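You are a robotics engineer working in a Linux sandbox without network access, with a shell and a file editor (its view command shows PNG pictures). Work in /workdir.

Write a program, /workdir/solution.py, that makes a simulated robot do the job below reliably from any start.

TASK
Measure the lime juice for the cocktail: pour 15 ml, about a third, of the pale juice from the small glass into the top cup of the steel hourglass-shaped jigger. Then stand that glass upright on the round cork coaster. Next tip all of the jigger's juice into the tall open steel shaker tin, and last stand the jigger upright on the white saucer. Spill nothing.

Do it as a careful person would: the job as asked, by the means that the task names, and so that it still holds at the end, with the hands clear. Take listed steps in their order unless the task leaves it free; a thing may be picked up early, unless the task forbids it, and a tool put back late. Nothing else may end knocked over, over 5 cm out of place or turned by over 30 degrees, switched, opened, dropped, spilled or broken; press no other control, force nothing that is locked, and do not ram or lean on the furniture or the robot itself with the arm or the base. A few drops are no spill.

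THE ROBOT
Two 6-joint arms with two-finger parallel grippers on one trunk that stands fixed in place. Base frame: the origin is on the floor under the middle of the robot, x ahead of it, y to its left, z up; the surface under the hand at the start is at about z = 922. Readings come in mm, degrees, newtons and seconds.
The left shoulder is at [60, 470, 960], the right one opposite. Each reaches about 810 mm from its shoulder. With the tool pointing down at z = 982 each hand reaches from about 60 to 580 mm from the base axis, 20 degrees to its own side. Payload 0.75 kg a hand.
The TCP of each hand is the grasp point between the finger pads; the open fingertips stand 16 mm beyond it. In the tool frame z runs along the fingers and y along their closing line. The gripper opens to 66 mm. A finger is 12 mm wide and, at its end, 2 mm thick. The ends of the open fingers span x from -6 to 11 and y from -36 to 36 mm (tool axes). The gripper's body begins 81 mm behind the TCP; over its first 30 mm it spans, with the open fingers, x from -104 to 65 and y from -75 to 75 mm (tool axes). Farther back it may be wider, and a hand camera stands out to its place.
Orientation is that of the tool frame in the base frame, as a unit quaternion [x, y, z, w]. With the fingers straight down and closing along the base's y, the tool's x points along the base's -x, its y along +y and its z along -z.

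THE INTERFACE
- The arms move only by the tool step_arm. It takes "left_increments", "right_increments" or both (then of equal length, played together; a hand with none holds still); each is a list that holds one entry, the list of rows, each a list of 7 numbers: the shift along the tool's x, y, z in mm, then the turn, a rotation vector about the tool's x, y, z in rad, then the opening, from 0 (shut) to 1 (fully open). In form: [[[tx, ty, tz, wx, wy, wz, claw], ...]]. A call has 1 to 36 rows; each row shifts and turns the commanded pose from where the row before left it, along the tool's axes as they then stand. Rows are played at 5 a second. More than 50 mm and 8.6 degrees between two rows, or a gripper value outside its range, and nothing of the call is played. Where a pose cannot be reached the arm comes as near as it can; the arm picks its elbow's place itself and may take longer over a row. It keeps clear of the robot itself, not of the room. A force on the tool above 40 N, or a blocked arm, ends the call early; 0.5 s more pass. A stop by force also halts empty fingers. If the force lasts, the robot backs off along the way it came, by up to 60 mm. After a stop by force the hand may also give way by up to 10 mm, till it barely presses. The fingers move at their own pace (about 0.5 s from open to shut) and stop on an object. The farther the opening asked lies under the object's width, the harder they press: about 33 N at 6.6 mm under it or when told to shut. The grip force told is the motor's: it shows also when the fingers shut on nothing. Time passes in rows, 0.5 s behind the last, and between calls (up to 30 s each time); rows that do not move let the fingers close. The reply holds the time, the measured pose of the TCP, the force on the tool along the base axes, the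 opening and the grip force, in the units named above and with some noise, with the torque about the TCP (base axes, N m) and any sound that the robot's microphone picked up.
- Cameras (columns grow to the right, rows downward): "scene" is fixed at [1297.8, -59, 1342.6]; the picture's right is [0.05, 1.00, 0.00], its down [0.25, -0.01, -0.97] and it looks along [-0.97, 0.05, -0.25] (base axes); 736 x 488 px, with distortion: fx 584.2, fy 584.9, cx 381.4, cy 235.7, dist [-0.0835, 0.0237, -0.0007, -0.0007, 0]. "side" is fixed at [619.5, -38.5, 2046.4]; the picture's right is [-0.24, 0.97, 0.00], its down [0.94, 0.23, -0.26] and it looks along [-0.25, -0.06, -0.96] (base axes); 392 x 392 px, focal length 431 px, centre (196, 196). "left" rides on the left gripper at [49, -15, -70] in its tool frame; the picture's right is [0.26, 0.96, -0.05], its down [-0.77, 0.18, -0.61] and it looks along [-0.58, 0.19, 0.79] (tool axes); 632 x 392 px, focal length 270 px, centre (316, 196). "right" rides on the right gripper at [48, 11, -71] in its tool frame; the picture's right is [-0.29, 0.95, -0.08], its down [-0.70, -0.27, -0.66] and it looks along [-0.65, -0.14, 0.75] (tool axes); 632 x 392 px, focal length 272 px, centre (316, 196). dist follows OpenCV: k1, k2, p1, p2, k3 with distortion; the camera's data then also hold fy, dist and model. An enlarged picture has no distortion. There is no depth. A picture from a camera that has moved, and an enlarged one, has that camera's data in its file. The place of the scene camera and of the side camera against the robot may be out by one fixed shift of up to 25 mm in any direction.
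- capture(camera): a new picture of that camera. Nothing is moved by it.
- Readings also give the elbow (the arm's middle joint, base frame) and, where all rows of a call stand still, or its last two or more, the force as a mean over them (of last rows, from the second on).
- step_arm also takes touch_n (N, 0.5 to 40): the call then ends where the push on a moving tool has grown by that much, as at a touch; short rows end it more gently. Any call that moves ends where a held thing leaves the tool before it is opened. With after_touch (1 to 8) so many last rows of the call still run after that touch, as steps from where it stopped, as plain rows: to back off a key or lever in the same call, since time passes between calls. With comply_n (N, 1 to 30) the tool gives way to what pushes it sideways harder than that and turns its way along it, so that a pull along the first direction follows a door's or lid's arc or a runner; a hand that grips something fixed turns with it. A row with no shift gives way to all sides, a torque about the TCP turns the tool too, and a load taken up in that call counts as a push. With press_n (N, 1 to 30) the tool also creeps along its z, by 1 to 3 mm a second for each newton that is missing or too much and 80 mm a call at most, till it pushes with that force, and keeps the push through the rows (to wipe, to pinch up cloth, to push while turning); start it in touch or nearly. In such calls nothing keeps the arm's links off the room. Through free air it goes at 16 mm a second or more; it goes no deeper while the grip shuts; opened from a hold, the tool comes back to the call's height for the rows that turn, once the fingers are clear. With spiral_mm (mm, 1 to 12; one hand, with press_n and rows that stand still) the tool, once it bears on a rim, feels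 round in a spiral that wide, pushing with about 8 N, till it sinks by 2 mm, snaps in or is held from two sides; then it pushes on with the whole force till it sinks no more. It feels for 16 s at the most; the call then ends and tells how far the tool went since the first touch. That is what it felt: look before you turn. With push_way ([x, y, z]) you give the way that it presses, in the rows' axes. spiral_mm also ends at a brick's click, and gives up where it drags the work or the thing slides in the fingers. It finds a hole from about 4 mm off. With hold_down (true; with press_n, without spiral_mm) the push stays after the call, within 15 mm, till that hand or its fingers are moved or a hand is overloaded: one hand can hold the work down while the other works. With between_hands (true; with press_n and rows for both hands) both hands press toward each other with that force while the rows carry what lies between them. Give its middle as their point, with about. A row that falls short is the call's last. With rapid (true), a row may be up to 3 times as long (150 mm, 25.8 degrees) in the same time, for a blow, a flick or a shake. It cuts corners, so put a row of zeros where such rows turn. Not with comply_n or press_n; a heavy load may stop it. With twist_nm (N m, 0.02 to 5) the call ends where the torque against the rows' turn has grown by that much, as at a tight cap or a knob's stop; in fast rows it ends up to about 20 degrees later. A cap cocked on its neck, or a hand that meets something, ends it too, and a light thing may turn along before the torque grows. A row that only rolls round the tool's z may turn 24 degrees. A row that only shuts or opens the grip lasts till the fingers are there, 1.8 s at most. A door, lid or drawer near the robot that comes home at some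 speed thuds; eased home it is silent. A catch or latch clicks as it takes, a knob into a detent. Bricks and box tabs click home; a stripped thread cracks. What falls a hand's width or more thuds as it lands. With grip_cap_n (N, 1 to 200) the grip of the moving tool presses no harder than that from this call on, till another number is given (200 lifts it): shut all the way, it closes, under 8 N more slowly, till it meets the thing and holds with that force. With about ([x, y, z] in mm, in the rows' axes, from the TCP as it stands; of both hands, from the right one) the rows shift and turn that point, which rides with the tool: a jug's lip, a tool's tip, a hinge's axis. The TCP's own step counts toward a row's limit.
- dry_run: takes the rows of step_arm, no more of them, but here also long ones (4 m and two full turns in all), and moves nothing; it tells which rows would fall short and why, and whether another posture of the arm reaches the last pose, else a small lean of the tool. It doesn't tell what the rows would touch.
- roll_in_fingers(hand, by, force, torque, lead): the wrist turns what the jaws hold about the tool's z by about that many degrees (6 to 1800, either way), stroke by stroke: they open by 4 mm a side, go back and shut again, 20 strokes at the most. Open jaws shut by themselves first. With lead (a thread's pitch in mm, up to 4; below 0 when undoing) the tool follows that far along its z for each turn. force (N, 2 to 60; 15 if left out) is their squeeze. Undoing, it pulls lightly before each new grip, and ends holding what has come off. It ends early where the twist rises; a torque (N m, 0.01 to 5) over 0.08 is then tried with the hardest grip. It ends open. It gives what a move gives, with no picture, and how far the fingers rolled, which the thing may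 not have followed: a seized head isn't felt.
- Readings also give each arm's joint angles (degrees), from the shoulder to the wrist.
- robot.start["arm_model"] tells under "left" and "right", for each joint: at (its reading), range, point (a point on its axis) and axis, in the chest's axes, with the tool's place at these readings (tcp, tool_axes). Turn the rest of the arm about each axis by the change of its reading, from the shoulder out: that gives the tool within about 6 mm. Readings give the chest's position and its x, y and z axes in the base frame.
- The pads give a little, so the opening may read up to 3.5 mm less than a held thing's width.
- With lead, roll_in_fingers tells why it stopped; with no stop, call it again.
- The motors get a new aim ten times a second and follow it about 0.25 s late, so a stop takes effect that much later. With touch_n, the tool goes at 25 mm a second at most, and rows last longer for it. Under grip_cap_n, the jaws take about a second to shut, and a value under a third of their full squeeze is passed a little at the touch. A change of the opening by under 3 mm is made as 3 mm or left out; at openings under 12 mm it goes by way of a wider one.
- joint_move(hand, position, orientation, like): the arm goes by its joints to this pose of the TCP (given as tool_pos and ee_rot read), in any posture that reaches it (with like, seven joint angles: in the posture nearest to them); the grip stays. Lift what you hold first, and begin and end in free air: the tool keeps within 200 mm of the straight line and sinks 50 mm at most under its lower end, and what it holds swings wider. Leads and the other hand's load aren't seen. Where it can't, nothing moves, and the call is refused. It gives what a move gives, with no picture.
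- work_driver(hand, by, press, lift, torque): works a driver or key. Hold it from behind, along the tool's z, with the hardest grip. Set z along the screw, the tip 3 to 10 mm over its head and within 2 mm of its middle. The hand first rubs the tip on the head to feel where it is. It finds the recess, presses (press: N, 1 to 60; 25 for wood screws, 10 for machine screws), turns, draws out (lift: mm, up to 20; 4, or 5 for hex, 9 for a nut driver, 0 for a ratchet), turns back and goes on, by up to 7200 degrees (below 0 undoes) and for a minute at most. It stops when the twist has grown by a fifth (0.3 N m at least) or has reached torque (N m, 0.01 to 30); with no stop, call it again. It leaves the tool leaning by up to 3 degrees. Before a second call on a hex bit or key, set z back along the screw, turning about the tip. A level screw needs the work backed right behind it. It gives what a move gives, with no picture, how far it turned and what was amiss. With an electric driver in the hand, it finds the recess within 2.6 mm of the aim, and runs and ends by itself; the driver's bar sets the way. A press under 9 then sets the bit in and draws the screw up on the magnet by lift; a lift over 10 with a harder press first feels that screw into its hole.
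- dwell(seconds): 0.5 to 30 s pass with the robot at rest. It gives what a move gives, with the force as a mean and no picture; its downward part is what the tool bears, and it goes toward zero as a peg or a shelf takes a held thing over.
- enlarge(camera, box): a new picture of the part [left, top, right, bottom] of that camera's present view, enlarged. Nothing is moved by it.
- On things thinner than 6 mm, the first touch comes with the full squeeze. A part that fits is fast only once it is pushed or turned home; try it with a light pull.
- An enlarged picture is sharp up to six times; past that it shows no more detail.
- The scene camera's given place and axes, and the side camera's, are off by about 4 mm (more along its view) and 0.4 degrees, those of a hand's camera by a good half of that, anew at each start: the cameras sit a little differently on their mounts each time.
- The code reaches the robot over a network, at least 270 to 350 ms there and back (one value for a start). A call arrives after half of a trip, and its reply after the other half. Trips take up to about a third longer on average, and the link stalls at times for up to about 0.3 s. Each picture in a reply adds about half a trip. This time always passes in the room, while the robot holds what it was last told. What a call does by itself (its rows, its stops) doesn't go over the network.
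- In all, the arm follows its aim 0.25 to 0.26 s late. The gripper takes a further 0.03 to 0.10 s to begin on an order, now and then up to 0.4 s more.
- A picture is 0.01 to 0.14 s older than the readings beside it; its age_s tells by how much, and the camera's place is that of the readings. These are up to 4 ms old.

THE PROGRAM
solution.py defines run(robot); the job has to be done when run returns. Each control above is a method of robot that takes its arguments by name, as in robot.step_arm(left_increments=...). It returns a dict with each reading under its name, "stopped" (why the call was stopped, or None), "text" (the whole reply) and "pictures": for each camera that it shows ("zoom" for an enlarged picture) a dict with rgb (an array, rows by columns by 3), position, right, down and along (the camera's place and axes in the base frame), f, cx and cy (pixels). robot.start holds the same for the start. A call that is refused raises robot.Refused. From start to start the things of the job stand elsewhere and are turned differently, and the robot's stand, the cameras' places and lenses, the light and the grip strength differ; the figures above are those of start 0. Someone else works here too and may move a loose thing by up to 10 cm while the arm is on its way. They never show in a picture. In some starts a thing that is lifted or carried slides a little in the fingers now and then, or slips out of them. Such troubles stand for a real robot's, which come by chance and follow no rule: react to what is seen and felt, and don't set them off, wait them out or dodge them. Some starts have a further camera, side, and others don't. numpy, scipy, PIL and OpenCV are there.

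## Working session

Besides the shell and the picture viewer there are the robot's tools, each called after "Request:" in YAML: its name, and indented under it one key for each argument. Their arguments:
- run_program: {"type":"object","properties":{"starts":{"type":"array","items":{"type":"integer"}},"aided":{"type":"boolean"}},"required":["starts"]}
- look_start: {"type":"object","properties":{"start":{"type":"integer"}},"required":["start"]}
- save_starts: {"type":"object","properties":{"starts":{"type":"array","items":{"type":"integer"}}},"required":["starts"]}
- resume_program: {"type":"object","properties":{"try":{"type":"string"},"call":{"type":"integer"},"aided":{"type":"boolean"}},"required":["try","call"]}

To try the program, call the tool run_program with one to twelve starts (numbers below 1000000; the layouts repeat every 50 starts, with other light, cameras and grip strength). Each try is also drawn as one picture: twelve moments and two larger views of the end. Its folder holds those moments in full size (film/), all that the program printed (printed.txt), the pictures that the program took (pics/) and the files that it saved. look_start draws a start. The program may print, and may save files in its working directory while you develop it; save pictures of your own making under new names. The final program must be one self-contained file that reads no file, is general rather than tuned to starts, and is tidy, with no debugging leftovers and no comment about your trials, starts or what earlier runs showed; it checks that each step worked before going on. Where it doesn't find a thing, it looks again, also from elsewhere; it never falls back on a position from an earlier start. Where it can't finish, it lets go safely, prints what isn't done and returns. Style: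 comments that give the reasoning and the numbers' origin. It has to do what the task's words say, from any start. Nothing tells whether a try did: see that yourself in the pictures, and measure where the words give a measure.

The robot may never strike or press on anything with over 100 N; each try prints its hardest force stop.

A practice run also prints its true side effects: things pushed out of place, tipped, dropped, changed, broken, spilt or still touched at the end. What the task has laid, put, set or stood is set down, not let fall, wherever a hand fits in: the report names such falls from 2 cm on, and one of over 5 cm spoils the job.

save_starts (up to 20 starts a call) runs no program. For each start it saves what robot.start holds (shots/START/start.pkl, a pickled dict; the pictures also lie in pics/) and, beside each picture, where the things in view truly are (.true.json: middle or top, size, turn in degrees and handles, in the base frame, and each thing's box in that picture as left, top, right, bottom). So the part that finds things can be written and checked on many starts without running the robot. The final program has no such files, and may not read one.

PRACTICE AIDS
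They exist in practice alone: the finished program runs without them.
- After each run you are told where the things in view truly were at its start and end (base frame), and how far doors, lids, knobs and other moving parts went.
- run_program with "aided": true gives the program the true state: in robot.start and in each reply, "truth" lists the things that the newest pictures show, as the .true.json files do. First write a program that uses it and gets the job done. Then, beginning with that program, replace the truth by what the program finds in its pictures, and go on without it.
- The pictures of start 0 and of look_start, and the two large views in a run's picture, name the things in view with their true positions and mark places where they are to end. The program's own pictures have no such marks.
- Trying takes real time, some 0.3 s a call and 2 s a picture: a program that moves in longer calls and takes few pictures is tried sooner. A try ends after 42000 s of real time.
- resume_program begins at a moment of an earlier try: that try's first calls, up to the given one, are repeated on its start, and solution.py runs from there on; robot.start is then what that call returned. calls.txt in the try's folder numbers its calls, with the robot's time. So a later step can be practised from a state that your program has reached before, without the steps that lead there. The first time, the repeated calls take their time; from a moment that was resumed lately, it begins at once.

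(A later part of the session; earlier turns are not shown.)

```bash
cd /workdir && ls . parts src runs 2>/dev/null | head -120 && wc -l parts/*.py && cat parts/00_head.py parts/01_debug.py parts/10_geometry.py
```

```text
.:
blob.py
build.py
dev.py
mkexp.py
mont.py
o1
o2
parts
pics
raw.py
runs
shots
solution.py
src
start0
t1.py
t10.py
t11.py
t2.py
t3.py
t4.py
t5.py
t6.py
t7.py
t8.py
t9.py
tab.py
tab2.py
util.py

parts:
00_head.py
01_debug.py
10_geometry.py
20_vision.py
25_survey.py
30_arm.py
40_plan.py
45_counter.py

runs:
002_start1
004_start4
005_start4
006_start10
007_start10
008_start11
008_start22
008_start3
009_start11
009_start22
009_start3
010_start23
011_start23
012_start23
013_start23
014_start23
015_start23
016_start23

src:
blob.py
exp1.py
exp2.py
exp3.py
exp4.py
expr.py
helpers.txt
kin0.py
pourexp.txt
vis0.py
   18 parts/00_head.py
   39 parts/01_debug.py
  208 parts/10_geometry.py
  203 parts/20_vision.py
  121 parts/25_survey.py
  209 parts/30_arm.py
  248 parts/40_plan.py
   97 parts/45_counter.py
 1143 total
"""Measure 15 ml of lime juice in the jigger and tip it into the shaker tin.

All things on the counter are turned shapes, so they are found by laying their outlines on the
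edges in the pictures. The same fit corrects the cameras' places and the arms' joint readings.
One hand takes a vessel from the side and tips it about its lip while the other hand's camera
watches; the juice is dosed in small steps by the level that is seen in the jigger.

Lengths are in mm, volumes in ml and angles in degrees, but rotation vectors are in rad.
"""
from collections import namedtuple

import cv2
import numpy as np
from scipy.ndimage import distance_transform_edt
from scipy.optimize import least_squares
from scipy.sparse.csgraph import dijkstra
from scipy.spatial.transform import Rotation

import pickle as _pk, time as _tm
np.set_printoptions(linewidth=250, suppress=True, precision=1)
_N = [0]; _T0 = _tm.process_time()
def LOG(*a):
    print(f"[{_tm.process_time()-_T0:.0f}]", *[f"{x:.2f}" if isinstance(x, (float, np.floating)) else x for x in a], file=open("log.txt", "a"))
def LOGMOVE(arm, n):
    r = arm.reply; s = arm.side
    snd = [l for l in r["text"].split("\n") if "sound" in l.lower() or "heard" in l.lower()]
    print(f"t{r['time']:.0f} {s[0]} n{n} tcp", arm.tool.p, "q", arm.readings.round(), "lag", (arm.readings - arm.command), "F", r[s + "_contact_force"], "w", r[s + "_width"], r[s + "_grip_force"], r["stopped"] or "", snd or "", file=open("moves.txt", "a"))
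    if r["stopped"] or snd: LOG("STOP/SOUND", r["time"], r["stopped"], snd)
def DRAW(v, things, s=1):
    im = cv2.resize((v.rgb[..., ::-1] * (.7 + .3 * v.edges[0][..., 2:]) + [60, 0, 0] * (1 - v.edges[0][..., 2:])).astype(np.uint8), None, fx=s, fy=s, interpolation=cv2.INTER_CUBIC)
    for th in things:
        for u in v.project(v.trace(th, things)[0]):
            if abs(u).max() < 5000: cv2.circle(im, tuple(int(k) for k in (((u + .5) * s - .5) * 16).round()), 12, (0, 0, 255), -1, cv2.LINE_AA, 4)
    return im
def SHOW(tag, v, things, **extra):
    _N[0] += 1; n = f"v{_N[0]:03d}_{tag}"
    cv2.imwrite(n + ".jpg", DRAW(v, things))
    _pk.dump(dict(png=cv2.imencode(".png", v.rgb)[1], f=v.f, cx=v.centre[0] + .5, cy=v.centre[1] + .5, p=v.camera.p, R=v.camera.R, shown=cv2.imencode(".png", v.edges[0][..., 2].astype(np.uint8))[1], things=[(t.kind, t.p, t.R, t.size) for t in things], **extra), open(n + ".pkl", "wb"))
    return n
def CHECKPOINT(c, tag):
    fr = lambda f: None if f is None else (f.p, f.R)
    st = dict(pics={k: dict(p, rgb=p["rgb"].shape) for k, p in c.pictures.items()}, things=[(t.kind, t.p, t.R, t.size, t.level) for t in c.things], z=c.z, fixed={k: fr(v) for k, v in c.fixed.items()},
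              arms={k: dict(errors=a.errors, sightings=[(s[0], fr(s[1]), *s[2:]) for s in a.sightings], lags=a.lags, senses=a.senses, command=a.command, opening=a.opening, mount=fr(a.mount), grip=fr(a.grip), load=a.load.kind if a.load else None) for k, a in c.arms.items()})
    _pk.dump(st, open(f"ck_{tag}.pkl", "wb")); LOG("CHECKPOINT", tag, c.robot.dwell(seconds=0.51)["time"])
def RESTORE(robot, blob):
    import base64
    st, pics = _pk.loads(base64.b64decode(blob)); c = Counter.__new__(Counter); c.robot = robot
    c.pictures = {k: dict(p, rgb=np.zeros(p["rgb"], np.uint8)) for k, p in pics.items()}; c.z = st["z"]; c.things = []
    for k, p, R, s, l in st["things"]:
        t = Thing(k, p, R); t.size = s; t.level = l; c.things.append(t)
    c.fixed = {k: Frame(*v) for k, v in st["fixed"].items()}; c.arms = {}
    robot.start["pictures"] = c.pictures
    for k, d in st["arms"].items():
        a = c.arms[k] = Arm(robot, k); a.__dict__.update(d)
        a.mount = Frame(*d["mount"]); a.grip = d["grip"] and Frame(*d["grip"]); a.load = d["load"] and c[d["load"]]
        a.sightings = [(s[0], Frame(*s[1]), *s[2:]) for s in d["sightings"]]
    return c

# ---------------------------------------------------------------------------------------------
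# Geometry
# ---------------------------------------------------------------------------------------------

AXES = X, Y, Z = np.eye(3)
ORIGIN = np.zeros(3)


def length(v):
    return np.linalg.norm(v, axis=-1)


def unit(v):
    return v / np.maximum(length(v), 1e-9)[..., None]


def turned(rotation_vector):
    v = np.asarray(rotation_vector, float)
    return Rotation.from_rotvec(v.reshape(-1, 3)).as_matrix().reshape(v.shape + (3,))


def about(axis, degrees):
    return turned(np.radians(degrees)[..., None] * axis)


def rotation_vector(matrix):
    return Rotation.from_matrix(matrix).as_rotvec()


def bearing(v):
    return np.degrees(np.arctan2(v[..., 1], v[..., 0]))


def wrapped(degrees):
    return (degrees + 180) % 360 - 180


def grid(*axes):
    return np.stack(np.meshgrid(*axes, indexing="ij"), -1).reshape(-1, len(axes)).astype(float)


def circle(z, radius, count):
    """Points and tangents of a level circle round the z axis."""
    a = np.arange(count) * 2 * np.pi / count
    return (np.c_[radius * np.cos(a), radius * np.sin(a), np.full(count, z)],
            np.c_[-np.sin(a), np.cos(a), np.zeros(count)])


class Frame:
    """A place p with axes R. Both may have leading dimensions, to hold many frames at once."""

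    def __init__(self, p=ORIGIN, R=AXES):
        self.p, self.R = np.array(p, float), np.array(R, float)

    def __call__(self, points):
        return self.p + (self.R @ np.asarray(points, float)[..., None])[..., 0]

    def __matmul__(self, other):
        return Frame(self(other.p), self.R @ other.R)

    def local(self, points):
        return (points - self.p) @ self.R

    def inverse(self):
        return Frame(-self.p @ self.R, self.R.T)

    def move(self, shift, turn, centre):
        self.p = centre + turned(turn) @ (self.p - centre) + shift
        self.R = turned(turn) @ self.R


class Shape:
    """A turned shape.

    wall: (height, radius) of its outer side. rings: (height, radius, weight) of the circles that
    show as edges; inner: the same for those that its own wall doesn't hide.
    """
    ROOM = 100  # distances from the shape are tabled this far out

    def __init__(self, wall, rings, inner=(), clear=False, keep_out=None):
        self.z, self.r = np.array(wall, float).T
        self.rings, self.inner, self.clear = list(rings), list(inner), clear
        self.height, self.radius = self.z[-1], self.r.max()
        z, r = np.array(keep_out or wall, float).T
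        rows = np.interp(np.arange(z[-1] + self.ROOM), z, r, right=-1)
        solid = np.arange(r.max() + self.ROOM) <= rows[:, None]
        self.distances = distance_transform_edt(~solid) - distance_transform_edt(solid)

    def distance(self, radius, z):
        rows, columns = self.distances.shape
        return self.distances[np.clip(z, 0, rows - 1).astype(int),
                              np.clip(radius, 0, columns - 1).astype(int)]

    def hides(self, points, eye, margin=-0.3):
        """Which of the points the shape hides from the eye."""
        ray = unit(eye - points)
        middle = ((Z * self.height / 2 - points) * ray).sum(1)
        steps = middle[:, None] + np.linspace(-1, 1, 41) * np.hypot(self.height / 2, self.radius)
        under_rim = (self.height - 0.5 - points[:, 2]) / np.maximum(ray[:, 2], 1e-3)
        steps = np.maximum(np.c_[steps, under_rim], 3)
        x, y, z = np.moveaxis(points[:, None] + steps[..., None] * ray[:, None], -1, 0)
        inside = np.hypot(x, y) < np.interp(z, self.z, self.r + margin, -1, -1)
        return (inside & (steps < length(eye - points)[:, None])).any(1)

    def outline(self, eye, step, more_rings=()):
        """Points, tangents and weights along the edges that are seen from the eye."""
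        def ring(z, radius, weight):
            count = max(12, int(2 * np.pi * radius / step))
            return *circle(z, radius, count), np.full(count, weight)

        parts = [ring(*r) for r in self.rings]
        z = np.arange(step / 2, self.height - 0.1, step)
        r = np.interp(z, self.z, self.r)
        slope = (np.interp(z + 0.1, self.z, self.r) - r) / 0.1
        # The wall turns out of sight where the angle from the eye's side has this cosine.
        cosine = (r + slope * (eye[2] - z)) / (length(eye[:2]) + 1e-6)
        z, r, slope, cosine = np.array([z, r, slope, cosine])[:, abs(cosine) < 0.97]
        for side in (1, -1):
            a = np.arctan2(eye[1], eye[0]) + side * np.arccos(cosine)
            out = np.c_[np.cos(a), np.sin(a), 0 * a]
            parts.append((out * r[:, None] + Z * z[:, None], out * slope[:, None] + Z, 1 + 0 * z))
        points, tangents, weights = map(np.concatenate, zip(*parts))
        seen = ~self.hides(points, eye)
        parts = [(points[seen], tangents[seen], weights[seen])]
        parts += [ring(*r) for r in self.inner + list(more_rings)]
        return map(np.concatenate, zip(*parts))


# The shapes were measured in enlarged pictures. Each thing's size is fitted anew in the survey.
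MEZCAL = [(0, 39), (4, 40), (200, 40), (225, 34), (250, 17), (265, 15), (350, 15)]
SHAPES = {
    "glass": Shape([(0, 23), (28.2, 29.7), (72.4, 26.8)], [(0.2, 23, 1), (4.5, 24.1, 0.7)],
                   [(72.2, 26.8, 1.2)], clear=True),
    "jigger": Shape([(0, 22.6), (73, 7.7), (77, 8.2), (121.6, 22)],
                    [(121.4, 21.9, 1.5), (77, 8.7, 1.5), (0.1, 22.6, 1)]),
    "tin": Shape([(0, 31), (4, 32.3), (20, 33.4), (138, 42.6), (166, 43)],
                 [(165.6, 43, 1.5), (150.5, 45.2, 0.7), (0.1, 31, 0.7)]),
    "saucer": Shape([(0, 35), (18.5, 75)], [(18.5, 75, 1)], [(6, 31, 0.6), (5.7, 34, 0.6)]),
    "coaster": Shape([(0, 48.5), (6, 48.5)], [(6, 48.3, 1), (0, 48.5, 0.5)]),
    "shaker lid": Shape([(0, 46.5), (33, 45.7), (42, 42), (55, 28.5), (95, 29)],
                        [(95, 29, 1.5), (55.8, 28.5, 0.7), (37, 44.1, 0.7), (0, 46.5, 1)]),
    "martini glass": Shape([(0, 36), (3, 36), (10, 7), (85, 7), (165, 55)],
                           [(165, 54.5, 1.5)], [(2, 36, 0.7)], clear=True,
                           keep_out=[(0, 37), (8, 37), (15, 16), (90, 16), (165, 56)]),
    "liqueur bottle": Shape([(0, 44), (6, 46.5), (120, 49), (145, 44), (165, 30), (180, 14.5),
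                             (218, 13)], [(218, 13, 1), (1, 45, 1)]),
    # Its pourer, 65 mm tall, may point any way.
    "mezcal bottle": Shape(MEZCAL, [(350, 15, 1), (1, 39.5, 1)],
                           keep_out=MEZCAL + [(380, 17), (416, 25)]),
    "bottle cap": Shape([(0, 15.7), (24, 15.7)], [(24, 15.2, 1.5), (0, 15.7, 1)]),
}
ON_COUNTER = list(SHAPES) + ["martini glass"]  # there are two of those
OF_THE_JOB = ("glass", "jigger", "tin", "saucer", "coaster")
# (height, radius) of the inner walls of the glass and of the jigger's top cup
HOLLOWS = {"glass": np.array([(4.5, 22.7), (28.2, 28.3), (72.4, 26.1)]).T,
           "jigger": np.array([(77, 7.4), (121.6, 21.4)]).T}


class Thing(Frame):
    """A thing of a known kind; its origin is the middle of its foot."""

    def __init__(self, kind, p, R=AXES):
        super().__init__(p, R)
        self.kind, self.shape, self.size = kind, SHAPES[kind], 1.0
        # The juice's edge shows through the glass. 45 ml (15 ml are a third) stand this high.
        self.level = 27.0 if kind == "glass" else None

    @property
    def tilt(self):
        return np.degrees(np.arccos(min(self.R[2, 2], 1)))

    def axis_point(self, share):
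        return self(Z * share * self.size * self.shape.height)

    def outline(self, eye, step):
        juice = []
        if self.level and self.tilt < 4:
            juice = [(self.level, np.interp(self.level, *HOLLOWS[self.kind]), 1)]
        points, tangents, weights = self.shape.outline(self.local(eye) / self.size, step, juice)
        return self(points * self.size), tangents @ self.R.T, weights

    def hides(self, points, eye, margin=-0.3):
        ray, to_middle = unit(eye - points), self.axis_point(0.5) - points
        bound = np.hypot(self.shape.height / 2, self.shape.radius) + abs(margin)
        hidden = length(np.cross(ray, to_middle)) < bound
        if hidden.any():
            hidden[hidden] = self.shape.hides(self.local(points[hidden]) / self.size,
                                              self.local(eye) / self.size, margin)
        return hidden

    def distance(self, points):
        """How far the points are from the thing as it stands upright."""
        x, y, z = np.moveaxis(points - self.p, -1, 0) / self.size
        return self.size * self.shape.distance(np.hypot(x, y), z)


class OpenFingers(Frame):
    """The edges of the open fingers that a hand camera sees against the room, in tool axes."""
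    EDGES = np.array([[(8.1, 36.5, 15.3), (17.3, 55.1, -28.8)],
                      [(7.9, 33.2, 16.9), (-4.1, 33.2, 16.7)],
                      [(-2.7, 33.4, 14.5), (-25.7, 39.8, -49.3)]])

    def outline(self, eye, step):
        start, end = np.vstack([self.EDGES, self.EDGES * (1, -1, 1)]).swapaxes(0, 1)
        points = np.vstack([start + share * (end - start) for share in np.linspace(0.1, 0.9, 12)])
        return points, np.tile(unit(end - start), (12, 1)), np.ones(len(points))
```

```bash
cd /workdir && cat parts/20_vision.py parts/25_survey.py
```

```text
# ---------------------------------------------------------------------------------------------
# Matching outlines to pictures
# ---------------------------------------------------------------------------------------------

def stated_camera(picture):
    axes = np.c_[picture["right"], picture["down"], picture["along"]]
    return Frame(picture["position"], Rotation.from_matrix(axes).as_matrix())


def joined(parts):
    """One picture from enlargements that run from its upper left to its lower right."""
    first, last = parts[0], parts[-1]

    def placing(part):
        k = first["f"] / part["f"]
        return np.array([[k, 0, first["cx"] - 0.5 - k * (part["cx"] - 0.5)],
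                         [0, k, first["cy"] - 0.5 - k * (part["cy"] - 0.5)]])

    width, height = (int(v + 0.5) for v in placing(last) @ (*last["rgb"].shape[1::-1], 1))
    rgb = np.zeros((height, width, 3), np.uint8)
    for part in parts:
        cv2.warpAffine(part["rgb"], placing(part), (width, height), rgb, cv2.INTER_LINEAR,
                       cv2.BORDER_TRANSPARENT)
    return dict(first, rgb=rgb)


def edge_field(rgb):
    """The edges' directions as doubled angles, so that the sense of a contrast doesn't matter.

    Strength is taken against the neighbourhood and the grain: a faint glass rim then counts as
    much as a black bottle's side, in any light. The third layer tells what is not masked.
    """
    soft = cv2.GaussianBlur(np.sqrt(rgb.astype(np.float32) + 10), (0, 0), 0.7)
    gx, gy = cv2.Scharr(soft, -1, 1, 0) / 32, cv2.Scharr(soft, -1, 0, 1) / 32
    xx, yy, xy = (gx * gx).sum(2), (gy * gy).sum(2), (gx * gy).sum(2)
    energy = xx + yy
    grain = 12 * np.percentile(energy[rgb.any(2)], 25) + 0.01
    scale = energy / 2 + cv2.GaussianBlur(energy, (0, 0), 2.5) + grain
    return np.dstack([(xx - yy) / scale, 2 * xy / scale, np.ones_like(xx)]).astype(np.float32)


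class View:
    """A picture without distortion, and the frame of its camera (right, down, along)."""

    def __init__(self, picture, camera):
        self.rgb, self.f, self.camera = picture["rgb"], picture["f"], camera
        self.centre = np.array([picture["cx"], picture["cy"]]) - 0.5
        self.size = np.array(self.rgb.shape[1::-1])
        self.edges = {0: edge_field(self.rgb)}

    def project(self, points):
        d = self.camera.local(points)
        return self.centre + self.f * d[..., :2] / np.maximum(d[..., 2:], 1)

    def mask(self, hulls=(), balls=()):
        """Blank out convex bodies, each given by its corners, and balls (x, y, z, radius)."""
        hidden = np.zeros(self.rgb.shape[:2], np.uint8)
        for corners in hulls:
            cv2.fillConvexPoly(hidden, cv2.convexHull(self.project(corners).astype(np.int32)), 1)
        for ball in balls:
            depth = self.camera.local(ball[:3])[2]
            if depth > 2 * ball[3]:
                middle = tuple(int(v) for v in self.project(ball[:3]))
                cv2.circle(hidden, middle, int(ball[3] * self.f / depth), 1, -1)
        self.edges = {0: self.edges[0] * (hidden == 0)[..., None]}

    @staticmethod
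    def read(image, pixels):
        pixels = pixels.astype(np.float32)
        return cv2.remap(image, pixels[..., 0], pixels[..., 1], cv2.INTER_LINEAR)

    def agreement(self, pixels, normals, blur=0):
        """For rows of pixels: about 1 on an edge across the normal, and 1 where not masked."""
        if blur not in self.edges:
            self.edges[blur] = cv2.GaussianBlur(self.edges[0], (0, 0), blur)
        cosine, sine, shown = np.moveaxis(self.read(self.edges[blur], pixels), -1, 0)
        u, v = normals.T
        return cosine * (u * u - v * v) + sine * (2 * u * v), shown

    def normals(self, points, tangents):
        along = self.project(points + tangents / 2) - self.project(points - tangents / 2)
        return unit(along)[:, ::-1] * (1, -1)

    def trace(self, thing, others=(), step=None):
        """Points of the thing's outline that the others leave in sight, normals and weights."""
        eye = self.camera.p
        step = step or max(2.5, 5 * length(thing.p - eye) / self.f)
        points, tangents, weights = thing.outline(eye, step)
        seen = self.camera.local(points)[:, 2] > 10
        for other in others:
            if other is not thing and not other.shape.clear:
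                seen &= ~other.hides(points, eye)
        points, tangents = points[seen], tangents[seen]
        foreshortening = length(np.cross(tangents, unit(points - eye)))
        return points, self.normals(points, tangents), weights[seen] * foreshortening

    def match(self, thing, others=(), shifts=ORIGIN[None], blur=0.8, step=5.0):
        """For each shift of the thing: mm of its outline that lie on edges, and mm in sight."""
        points, normals, weights = self.trace(thing, others, step)
        if not len(points):
            return np.zeros((2, len(shifts)))
        pixels = self.project(points + shifts[:, None])
        return np.array(self.agreement(pixels, normals, blur)) @ weights * step


def evidence(views, thing, others=(), shifts=ORIGIN[None], blur=0.8):
    """Above 0 where the pictures speak for the thing: clutter alone matches up to a fifth."""
    matched, in_sight = sum(view.match(thing, others, shifts, blur) for view in views)
    return matched - 0.2 * in_sight


def matched_share(views, thing, others=()):
    """The share of the outline in sight that lies on edges; None if under 60 mm are in sight."""
    matched, in_sight = sum(view.match(thing, others) for view in views)[:, 0]
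    return matched / in_sight if in_sight > 60 else None


class Freedom:
    """One unknown of a fit. It shifts, turns or grows some frames; 1 is its expected size."""

    def __init__(self, frames, shift=ORIGIN, turn=ORIGIN, grow=0.0, centre=None):
        self.frames, self.shift, self.turn, self.grow = frames, shift, turn, grow
        self.pivot = ORIGIN if centre is None else frames[0].local(centre)

    def motion(self, points):
        arm = points - self.frames[0](self.pivot)
        return self.shift + np.cross(self.turn, arm) + self.grow * arm

    def apply(self, amount):
        centre = self.frames[0](self.pivot)
        for frame in self.frames:
            frame.move(amount * self.shift, amount * self.turn, centre)
            if self.grow:
                frame.size *= 1 + amount * self.grow


def shifts_of(frames, mm, axes=AXES):
    return [Freedom(frames, shift=mm * axis) for axis in axes]


def turns_of(frames, degrees, centre=None, axes=AXES):
    return [Freedom(frames, turn=np.radians(degrees) * axis, centre=centre) for axis in axes]


def fit(views, things, freedoms, others=(), reaches=(6, 4, 2.5, 1.5, 1.2)):
    """Use the freedoms to draw the things' outlines on to the edges near them.

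    Each round looks along the outlines' normals over a shorter reach (in pixels, or in half mm
    where that is more) and weighs every edge that it meets, so stray ones do little harm.
    """
    used = np.zeros(len(freedoms))
    steps = np.linspace(-3, 3, 49)
    for reach in reaches:
        rows = []
        for view in views:
            for thing in things:
                points, normals, weights = view.trace(thing, others)
                if len(points) < 5:
                    continue
                pixels = view.project(points)
                span = reach * max(1, view.f / 2 / length(points.mean(0) - view.camera.p))
                slopes = np.zeros((len(points), len(freedoms)))
                for k, freedom in enumerate(freedoms):
                    sense = (thing in freedom.frames) - (view.camera in freedom.frames)
                    if sense:
                        moved = view.project(points + 0.01 * sense * freedom.motion(points))
                        slopes[:, k] = ((moved - pixels) * normals).sum(1) / (0.01 * span)
                found, _ = view.agreement(pixels + span * steps[:, None, None] * normals, normals)
                rows.append((slopes, np.maximum(found.T, 0) ** 3, weights))
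        if not rows:
            return
        slopes, edges, weights = map(np.concatenate, zip(*rows))
        change = np.zeros(len(freedoms))
        for width in np.geomspace(1, 0.5, 10):
            pull = edges * np.exp(-0.5 * ((steps - (slopes @ change)[:, None]) / width) ** 2)
            aim, strength = pull @ steps / (pull.sum(1) + 1e-9), pull.max(1)
            weight = 0.5 * weights * strength / (strength + 0.15) / width ** 2
            change = np.linalg.solve(slopes.T @ (slopes * weight[:, None]) + np.eye(len(change)),
                                     slopes.T @ (weight * aim) - used)
        used += change
        for freedom, amount in zip(freedoms, change):
            freedom.apply(amount)


def swing_camera(view, things, degrees, centre):
    """Turn a camera about a centre, by up to so many degrees, to where it best sees the things."""
    points, normals, weights = map(np.concatenate,
                                   zip(*(view.trace(thing, things, 12) for thing in things)))
    pixels = view.project(points)
    near = (abs(pixels - view.size / 2) < 0.6 * view.size).all(1)
    if not near.any():
        return
    points, normals, weights, pixels = points[near], normals[near], weights[near], pixels[near]
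    slopes = np.array([(view.project(points - 0.001 * np.cross(axis, points - centre)) - pixels)
                       / 0.001 for axis in view.camera.R.T], np.float32)
    angles = np.radians(np.linspace(-degrees, degrees, 29))
    turns = grid(angles, angles, angles[::2]).astype(np.float32)
    blur = round(max(2.0, 0.7 * view.f * (angles[1] - angles[0])), 1)
    found, _ = view.agreement(pixels.astype(np.float32) + np.tensordot(turns, slopes, 1),
                              normals.astype(np.float32), blur)
    view.camera.move(ORIGIN, view.camera.R @ turns[np.argmax(found @ weights)], centre)


# ---------------------------------------------------------------------------------------------
# Finding the things
# ---------------------------------------------------------------------------------------------

COUNTER_Z = 922.0  # as told; the survey finds the true height
# The part of the counter that an arm can get at or brush against, in squares of 60 mm.
PATCHES = grid(np.arange(270, 830, 60), np.arange(-630, 631, 60))
IN_PATCH = grid(np.arange(-30, 30, 3), np.arange(-30, 30, 3), [0])


def evidence_map(views, kind, z, patches=PATCHES, others=()):
    """Places all over the patches, and the evidence for a thing of that kind at each."""
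    things = [Thing(kind, (x, y, z)) for x, y in patches]
    return (np.concatenate([thing.p + IN_PATCH for thing in things]),
            np.concatenate([evidence(views, thing, others, IN_PATCH, 1.2) for thing in things]))


def overlaps(kind, places, thing):
    """Where a thing of that kind would stand in the given thing, by more than 5 mm."""
    a, b = SHAPES[kind], thing.shape
    z = np.linspace(0, min(a.height, b.height), 12)
    least = (np.interp(z, a.z, a.r) + np.interp(z, b.z, b.r)).max()
    return length(places - thing.p) < least - 5


def find_things(views, z):
    """The likeliest layout: the surest things are placed first and keep the others out."""
    maps = {kind: evidence_map(views, kind, z) for kind in SHAPES}
    things, missing = [], list(ON_COUNTER)
    while missing:
        kind = max(missing, key=lambda k: maps[k][1].max())
        places, found = maps[kind]
        if found.max() < 10:
            break
        missing.remove(kind)
        things.append(Thing(kind, places[found.argmax()]))
        for other, (places, found) in maps.items():
            found[overlaps(other, places, things[-1])] = -np.inf
    return things


class Doubt:
    """How far a camera's stated place may be out, and the point that it swings about."""

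    def __init__(self, mm, degrees, swing, pivot=ORIGIN):
        self.mm, self.degrees, self.swing, self.pivot = mm, degrees, swing, pivot

    def freedoms(self, camera):
        return shifts_of([camera], self.mm) + turns_of([camera], self.degrees, camera(self.pivot))

    def align(self, view, things):
        """Bring the view's camera into line with things whose places are taken as known."""
        stated = Frame(view.camera.p, view.camera.R)
        if self.swing:
            swing_camera(view, things, self.swing, view.camera(self.pivot))
        if self.degrees < 0.5:
            # A camera that is well aimed but out of place: make a shift of the swing.
            middle = np.mean([thing.p for thing in things], 0)
            shift = middle - stated(view.camera.local(middle))
            view.camera.p, view.camera.R = stated.p + shift, stated.R
        fit([view], things, self.freedoms(view.camera), things)


def adjust(doubts, things):
    """Fit the things' places and sizes, the counter's height and all cameras to each other."""
    freedoms = shifts_of(things, 15, [Z])
    for view, doubt in doubts.items():
        freedoms += doubt.freedoms(view.camera)
    for thing in things:
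        freedoms += shifts_of([thing], 5, (X, Y)) + [Freedom([thing], grow=0.02)]
    fit(list(doubts), things, freedoms, things)


def find_layout(doubts):
    """The things on the counter, from views that are each out by their doubt.

    The views disagree at first, so one alone gives a first guess and the others are brought into
    line with that. Other views and heights are tried till all things of the job show clearly.
    """
    views = list(doubts)
    stated = [(view.camera.p, view.camera.R) for view in views]
    layouts = []
    for z, first in [(COUNTER_Z + dz, view) for dz in (0, -20, 20) for view in views]:
        for view, place in zip(views, stated):
            view.camera.p, view.camera.R = place
        guess = find_things([first], z)[:7]
        if len(guess) < 3:
            continue
        for view in views:
            if view is not first:
                doubts[view].align(view, guess)
        adjust(doubts, guess)
        agreeing = {view: doubts[view] for view in views
                    if sum(evidence([view], thing, guess) for thing in guess) > 100}
        LOG("guess", z, views.index(first), [t.kind[:3] for t in guess], np.ravel([sum(evidence([view], thing, guess) for thing in guess) for view in views]))  #D
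        if len(agreeing) < 2:
            continue
        things = find_things(list(agreeing), guess[0].p[2])
        for view, place in zip(views, stated):
            if view not in agreeing:
                view.camera.p, view.camera.R = place
                doubts[view].align(view, things)
        adjust(doubts, things)
        clear = sum((matched_share(views, thing, things) or 0) > 0.3
                    for thing in things if thing.kind in OF_THE_JOB)
        layouts.append(((clear, sum(evidence(views, thing, things)[0] for thing in things)),
                        things, [(view.camera.p, view.camera.R) for view in views]))
        LOG("layout", layouts[-1][0])  #D
        if clear == len(OF_THE_JOB):
            break
    if not layouts:
        raise Trouble("the things on the counter could not be made out")
    _, things, places = max(layouts, key=lambda layout: layout[0])
    # The first guess has passed its camera's error on to all: take out what they have in common.
    common = np.mean([p - stated_p for (p, _), (stated_p, _) in zip(places, stated)], 0)
    for view, (p, R) in zip(views, places):
        view.camera.p, view.camera.R = p - common, R
    for thing in things:
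        thing.p -= common
    return things
```

```bash
cd /workdir && cat parts/30_arm.py parts/45_counter.py
```

```text
# ---------------------------------------------------------------------------------------------
# The arms
# ---------------------------------------------------------------------------------------------

# From robot.start["arm_model"]. The upper arm is cranked: 300 mm up and 60 mm ahead.
UPPER_ARM, CRANK, FOREARM, HAND = 305.9, 11.31, 300.0, 199.7
FULL_OPENING = 66.0
# Reading less command for each joint while it turns down (first row) and up (second row):
# friction holds it back, and gravity draws the shoulder forward. Each move updates these.
LAGS = np.array([[0.12, 2.2, 0.4, 0.25, 0.3, 0.2], [-0.15, 0.4, -0.35, -0.25, -0.1, -0.25]])
# How far the readings may be out: six joints in degrees, then the shoulder's place in mm.
ERROR_SIZES = np.array([1, 1.2, 1.2, 2, 2.5, 2, 12, 12, 12])
# Speeds in mm and degrees a second. At CARRYING, a stop within 0.2 s tilts the juice by 3 degrees.
TRAVELLING, CARRYING, CREEPING = (170, 36), (100, 25), (40, 12)


class Trouble(Exception):
    """A step did not work out."""


def links(shoulder, q):
    """Elbow, wrist and tool frame at the joint angles q."""
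    waist, upper, lower, roll, bend, twist = np.moveaxis(q, -1, 0)
    elbow = shoulder + UPPER_ARM * (about(Z, waist) @ about(Y, upper + CRANK))[..., 2]
    axes = about(Z, waist) @ about(Y, upper + lower)
    wrist = elbow + FOREARM * axes[..., 2]
    axes = axes @ about(Z, roll) @ about(Y, bend) @ about(Z, twist)
    return elbow, wrist, Frame(wrist + HAND * axes[..., 2], axes)


def joint_angles(shoulder, tool):
    """The inverse of links, with the elbow up. Beyond its reach the arm comes out straight."""
    x, y, z = np.moveaxis(tool(-HAND * Z) - shoulder, -1, 0)
    out, span = np.hypot(x, y), np.sqrt(x * x + y * y + z * z)
    cosine = (UPPER_ARM ** 2 + span ** 2 - FOREARM ** 2) / (2 * UPPER_ARM * span)
    upper = np.arctan2(out, z) - np.arccos(np.clip(cosine, -1, 1))
    lower = np.arctan2(out - UPPER_ARM * np.sin(upper), z - UPPER_ARM * np.cos(upper))
    waist, upper, lower = np.degrees([np.arctan2(y, x), upper, lower])
    hand = (about(Z, waist) @ about(Y, lower)).swapaxes(-1, -2) @ tool.R
    wrist = np.degrees([np.arctan2(hand[..., 1, 2], hand[..., 0, 2]),
                        np.arccos(np.clip(hand[..., 2, 2], -1, 1)),
                        np.arctan2(hand[..., 2, 1], -hand[..., 2, 0])])
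    return np.stack([waist, upper - CRANK, lower - upper + CRANK, *wrist], -1)


def hand_balls(opening, camera_y):
    """Balls (x, y, z, radius) that cover the hand, in tool axes. The fingers come first."""
    w = opening / 2
    finger = [(2, w + 1.5, 11, 6), (1, w + 4, -5, 8)]
    finger += [(s * x, w + y, z, r) for s in (1, -1)
               for x, y, z, r in [(8, 9, -22, 9), (13, 14, -38, 11), (14, 17, -60, 14)]]
    body = [(0, y, -90, 20) for y in (-60, -30, 0, 30, 60)]  # the fingers' rail
    body += [(52, camera_y, -80, 14), (30, camera_y, -88, 10), (-12, 0, -120, 36),
             (-62, 0, -120, 28), (-94, 0, -113, 28), (-8, 0, -165, 36)]
    return np.vstack([finger, np.multiply(finger, (1, -1, 1, 1)), body])


FINGER_BALLS, HAND_BALLS = 16, 27


class Arm:
    """One arm. Its methods take and give true joint angles: the readings with errors removed."""

    def __init__(self, robot, side):
        self.robot, self.side, self.reply = robot, side, robot.start
        self.stated_shoulder = np.array([60, 470 if side == "left" else -470, 960.0])
        self.errors, self.sightings = np.zeros(9), []
        self.lags, self.senses = LAGS.copy(), np.zeros(6, int)
        self.command = self.readings - (0, 0.46, 0, 0, 0, 0)  # the shoulder's sag at rest
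        self.opening = FULL_OPENING
        self.mount = self.stated_tool(self.readings).inverse() @ stated_camera(
            robot.start["pictures"][side])
        self.load = self.grip = None  # the thing that is held, and its frame in tool axes

    @property
    def readings(self):
        """Joint angles from the tool's pose, which is read more finely than they are."""
        axes = Rotation.from_quat(self.reply[self.side + "_ee_rot"]).as_matrix()
        return joint_angles(self.stated_shoulder, Frame(self.reply[self.side + "_tool_pos"], axes))

    @property
    def width(self):
        return self.reply[self.side + "_width"]

    @property
    def joints(self):
        return self.readings + self.errors[:6]

    @property
    def shoulder(self):
        return self.stated_shoulder + self.errors[6:]

    @property
    def tool(self):
        return links(self.shoulder, self.joints)[2]

    def stated_tool(self, q):
        return links(self.stated_shoulder, q)[2]

    def solve(self, tool):
        return joint_angles(self.shoulder, tool)

    def balls(self, q, opening):
        """Centres and radii of balls that cover the hand, the forearm and the elbow."""
        elbow, wrist, tool = links(self.shoulder, q[..., None, :])
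        hand = hand_balls(opening, self.mount.p[1])
        forearm = wrist + np.linspace(0, 1, 7)[:, None] * (elbow - wrist)
        return np.concatenate([tool(hand[:, :3]), forearm], -2), np.r_[hand[:, 3], [40] * 7]

    def calibrate(self, readings, camera, depth):
        """Learn the errors from where the hand camera was seen to be, by things at that depth.

        They change a little with the posture (2 mm, 0.4 degrees), so the last sighting leads.
        """
        self.sightings.append((readings, camera, depth * Z))

        def misfit(sizes):
            errors, parts = sizes * ERROR_SIZES, [sizes]
            for q, seen, point in self.sightings:
                told = links(self.stated_shoulder + errors[6:], q + errors[:6])[2] @ self.mount
                parts.append(np.r_[(told(point) - seen(point)) / 2,
                                   np.degrees(rotation_vector(told.R @ seen.R.T)) / 0.4])
            parts[-1] *= (8, 8, 8, 3, 3, 3)
            return np.concatenate(parts)

        self.errors = least_squares(misfit, self.errors / ERROR_SIZES).x * ERROR_SIZES
        LOG("calibrate", self.side, self.errors, "misfit", misfit(self.errors / ERROR_SIZES)[9:].reshape(-1, 6).std(1))  #D

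    def play(self, commands):
        """Send joint commands, one for each row of step_arm."""
        tools = self.stated_tool(np.vstack([self.command, commands]))
        back = tools.R[:-1].swapaxes(1, 2)
        rows = np.c_[Frame(ORIGIN, back)(np.diff(tools.p, axis=0)),
                     rotation_vector(back @ tools.R[1:]),
                     np.full(len(back), self.opening / FULL_OPENING)]
        self.reply = self.robot.step_arm(**{self.side + "_increments": [rows.round(6).tolist()]})
        stopped = self.reply["stopped"]
        self.command = self.readings - self.lags.mean(0) if stopped else commands[-1]
        self.carry_along()
        LOGMOVE(self, len(rows))  #D
        if stopped:
            raise Trouble(f"the {self.side} arm was stopped: {stopped}")

    def carry_along(self):
        if self.load:
            held = self.tool @ self.grip
            self.load.p, self.load.R = held.p, held.R

    def set_opening(self, opening):
        self.opening = opening
        self.play(np.tile(self.command, (4, 1)))  # the fingers need up to 1 s

    def relax(self, lags):
        """Stop pressing: put each joint's command in the middle of its friction."""
        self.lags = lags
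        self.play(np.linspace(self.command, self.readings - lags.mean(0), 3))

    def roll(self, twists):
        """Turn only the last joint, to one angle for each row. Friction holds the others still."""
        senses = (np.diff(np.r_[self.joints[5], twists]) > 0).astype(int)
        commands = np.tile(self.command, (len(twists), 1))
        commands[:, 5] = twists - self.errors[5] - LAGS[senses, 5]
        self.play(commands)
        self.senses[5] = senses[-1]

    def lead(self, path):
        """Play the joint path row by row, each joint's command ahead of it by its lag."""
        commands, last = [], self.joints
        for q in path:
            turning = abs(q - last) > 0.08  # readings come in tenths of a degree
            self.senses = np.where(turning, q > last, self.senses)
            last = np.where(turning, q, last)
            commands.append(q - self.errors[:6] - self.lags[self.senses, range(6)])
        self.play(np.array(commands + commands[-1:]))
        self.lags[self.senses, range(6)] = self.readings - self.command
        self.lags = np.clip(self.lags, LAGS - 2, LAGS + 2)  # more than that is no friction

    def follow(self, path, speed):
        """Go along the joint path, starting and ending gently."""
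        path = np.vstack([self.joints, path])
        tools = self.stated_tool(path)
        turns = np.degrees(length(rotation_vector(tools.R[1:] @ tools.R[:-1].swapaxes(1, 2))))
        seconds = np.max([length(np.diff(tools.p, axis=0)) / speed[0], turns / speed[1],
                          abs(np.diff(path, axis=0)).max(1) / (1.5 * speed[1])], 0)
        rows = np.r_[0, np.cumsum(5 * seconds + 1e-6)]
        calls = int(rows[-1] / 31) + 1
        share = rows[-1] / calls
        count = int(share) + 4
        pace = np.minimum(np.minimum(np.arange(count), np.arange(count)[::-1]) + 0.5, 3)
        for call in range(calls):
            at = share * (call + np.cumsum(pace) / pace.sum())
            self.lead(np.transpose([np.interp(at, rows, angles) for angles in path.T]))

    def settle(self, q, within):
        """Close in on the joint angles till the TCP is within so many mm of its aim."""
        for _ in range(6):
            if length(self.tool.p - links(self.shoulder, q)[2].p) < within:
                return
            self.follow([q], CREEPING)

    def line(self, goal, speed=CREEPING, within=None):
        """Move the tool straight to a frame."""
        start, shares = self.tool, np.linspace(0, 1, 12)[1:, None]
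        path = self.solve(Frame(start.p + shares * (goal.p - start.p),
                                turned(shares * rotation_vector(goal.R @ start.R.T)) @ start.R))
        self.follow(path, speed)
        if within:
            self.settle(path[-1], within)

# ---------------------------------------------------------------------------------------------
# Keeping track of the counter
# ---------------------------------------------------------------------------------------------

# From these postures the left hand, high above all bottles, overlooks the counter.
OVERVIEWS = np.array([(-22, 0, 46, 0, 85, -165), (-40, 10, 36, 0, 75, -165),
                      (-58, 10, 36, 0, 80, -165)], float)
FIXED_CAMERA = Doubt(15, 0.4, 2.5)  # as told: up to 25 mm and about 0.4 degrees
# Corners of a finger, outward from its pad, with some room for the camera's mounting.
FINGER = np.array([(x, y, z) for z, xs, ys in [(18, (-6, 11), (-1, 5)), (-52, (-30, 30), (4, 29))]
                   for x in xs for y in ys], float)


class Counter:
    """What is known of the things on the counter, and the cameras that tell it."""

    def __init__(self, robot):
        self.robot, self.pictures = robot, robot.start["pictures"]
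        self.arms = {side: Arm(robot, side) for side in ("left", "right")}
        self.fixed = {name: stated_camera(self.pictures[name])
                      for name in ("side", "scene") if name in self.pictures}
        self.things, self.z = [], COUNTER_Z
        for side, arm in self.arms.items():
            # The open fingers in its picture tell where the camera truly sits on the hand.
            fit([View(self.pictures[side], arm.mount)], [OpenFingers()],
                shifts_of([arm.mount], 2.5), reaches=(8, 6, 4, 3, 2))

    def __getitem__(self, kind):
        return next(thing for thing in self.things if thing.kind == kind)

    @property
    def standing(self):
        held = [arm.load for arm in self.arms.values()]
        return [thing for thing in self.things if thing not in held]

    def other(self, arm):
        return self.arms["right" if arm.side == "left" else "left"]

    def view(self, name, subjects=(), tiles=1):
        """A new view, enlarged on the subjects, each a middle and a radius; None if out of sight.

        With tiles it is joined from that many enlargements each way, for more detail.
        """
        arm, stated = self.arms.get(name), self.pictures[name]
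        camera = arm.tool @ arm.mount if arm else self.fixed[name]
        low, high = np.zeros(2), np.array(stated["rgb"].shape[1::-1])
        if subjects:
            local = camera.local(np.array([middle for middle, _ in subjects]))
            scale = stated["f"] / np.maximum(local[:, 2:], 1)
            pixels = local[:, :2] * scale + (stated["cx"], stated["cy"])
            radii = scale * [[radius] for _, radius in subjects]
            low, high = np.clip([(pixels - radii).min(0), (pixels + radii).max(0)], low, high)
        if min(high - low) < 16:
            return None
        corners = low + grid(range(tiles), range(tiles)) * (high - low) / tiles
        boxes = np.clip([corners - 3, corners + (high - low) / tiles + 3], low, high)
        parts = [self.robot.enlarge(camera=name, box=box)["pictures"]["zoom"]
                 for box in np.hstack(boxes).astype(int).tolist()]
        view = View(joined(parts), camera)
        for some in self.arms.values():
            if some is arm:
                finger = FINGER + Y * arm.width / 2
                view.mask(hulls=[arm.tool(finger * (1, side, 1)) for side in (1, -1)])
            else:
                view.mask(balls=np.column_stack(some.balls(some.joints, some.width)))
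        return view

    def doubt(self, arm):
        """A hand camera swings about the wrist: by up to 6 degrees till the arm is calibrated."""
        wrist = arm.mount.local(-HAND * Z)
        return Doubt(4, 1, 0, wrist) if arm.sightings else Doubt(15, 4, 8, wrist)

    def calibrate(self, arm, readings, view):
        depths = [view.camera.local(thing.axis_point(0.5))[2] for thing in self.standing
                  if (matched_share([view], thing, self.things) or 0) > 0.25]
        if depths:
            arm.calibrate(readings, view.camera, min(depths))

    def survey(self):
        """Find all things and the counter's height, and bring the cameras into line."""
        arm, readings = self.arms["left"], {}
        arm.follow([REST], TRAVELLING)
        self.other(arm).follow([REST], TRAVELLING)
        doubts = {self.view(name, tiles=3 if name == "side" else 2): FIXED_CAMERA
                  for name in self.fixed}
        for posture in OVERVIEWS:
            arm.follow(np.linspace(arm.joints, posture, 20), TRAVELLING)
            view = self.view(arm.side)
            doubts[view], readings[view] = self.doubt(arm), arm.readings
        for v in doubts: SHOW("raw", v, [], readings=readings.get(v))  #D
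        self.things = find_layout(doubts)
        self.z = self.things[0].p[2]
        for view in readings:
            self.calibrate(arm, readings[view], view)
        for t in self.things: LOG(t.kind, t.p, t.size, matched_share(list(doubts), t, self.things))  #D
        for v in doubts: SHOW("survey", v, self.things)  #D
```

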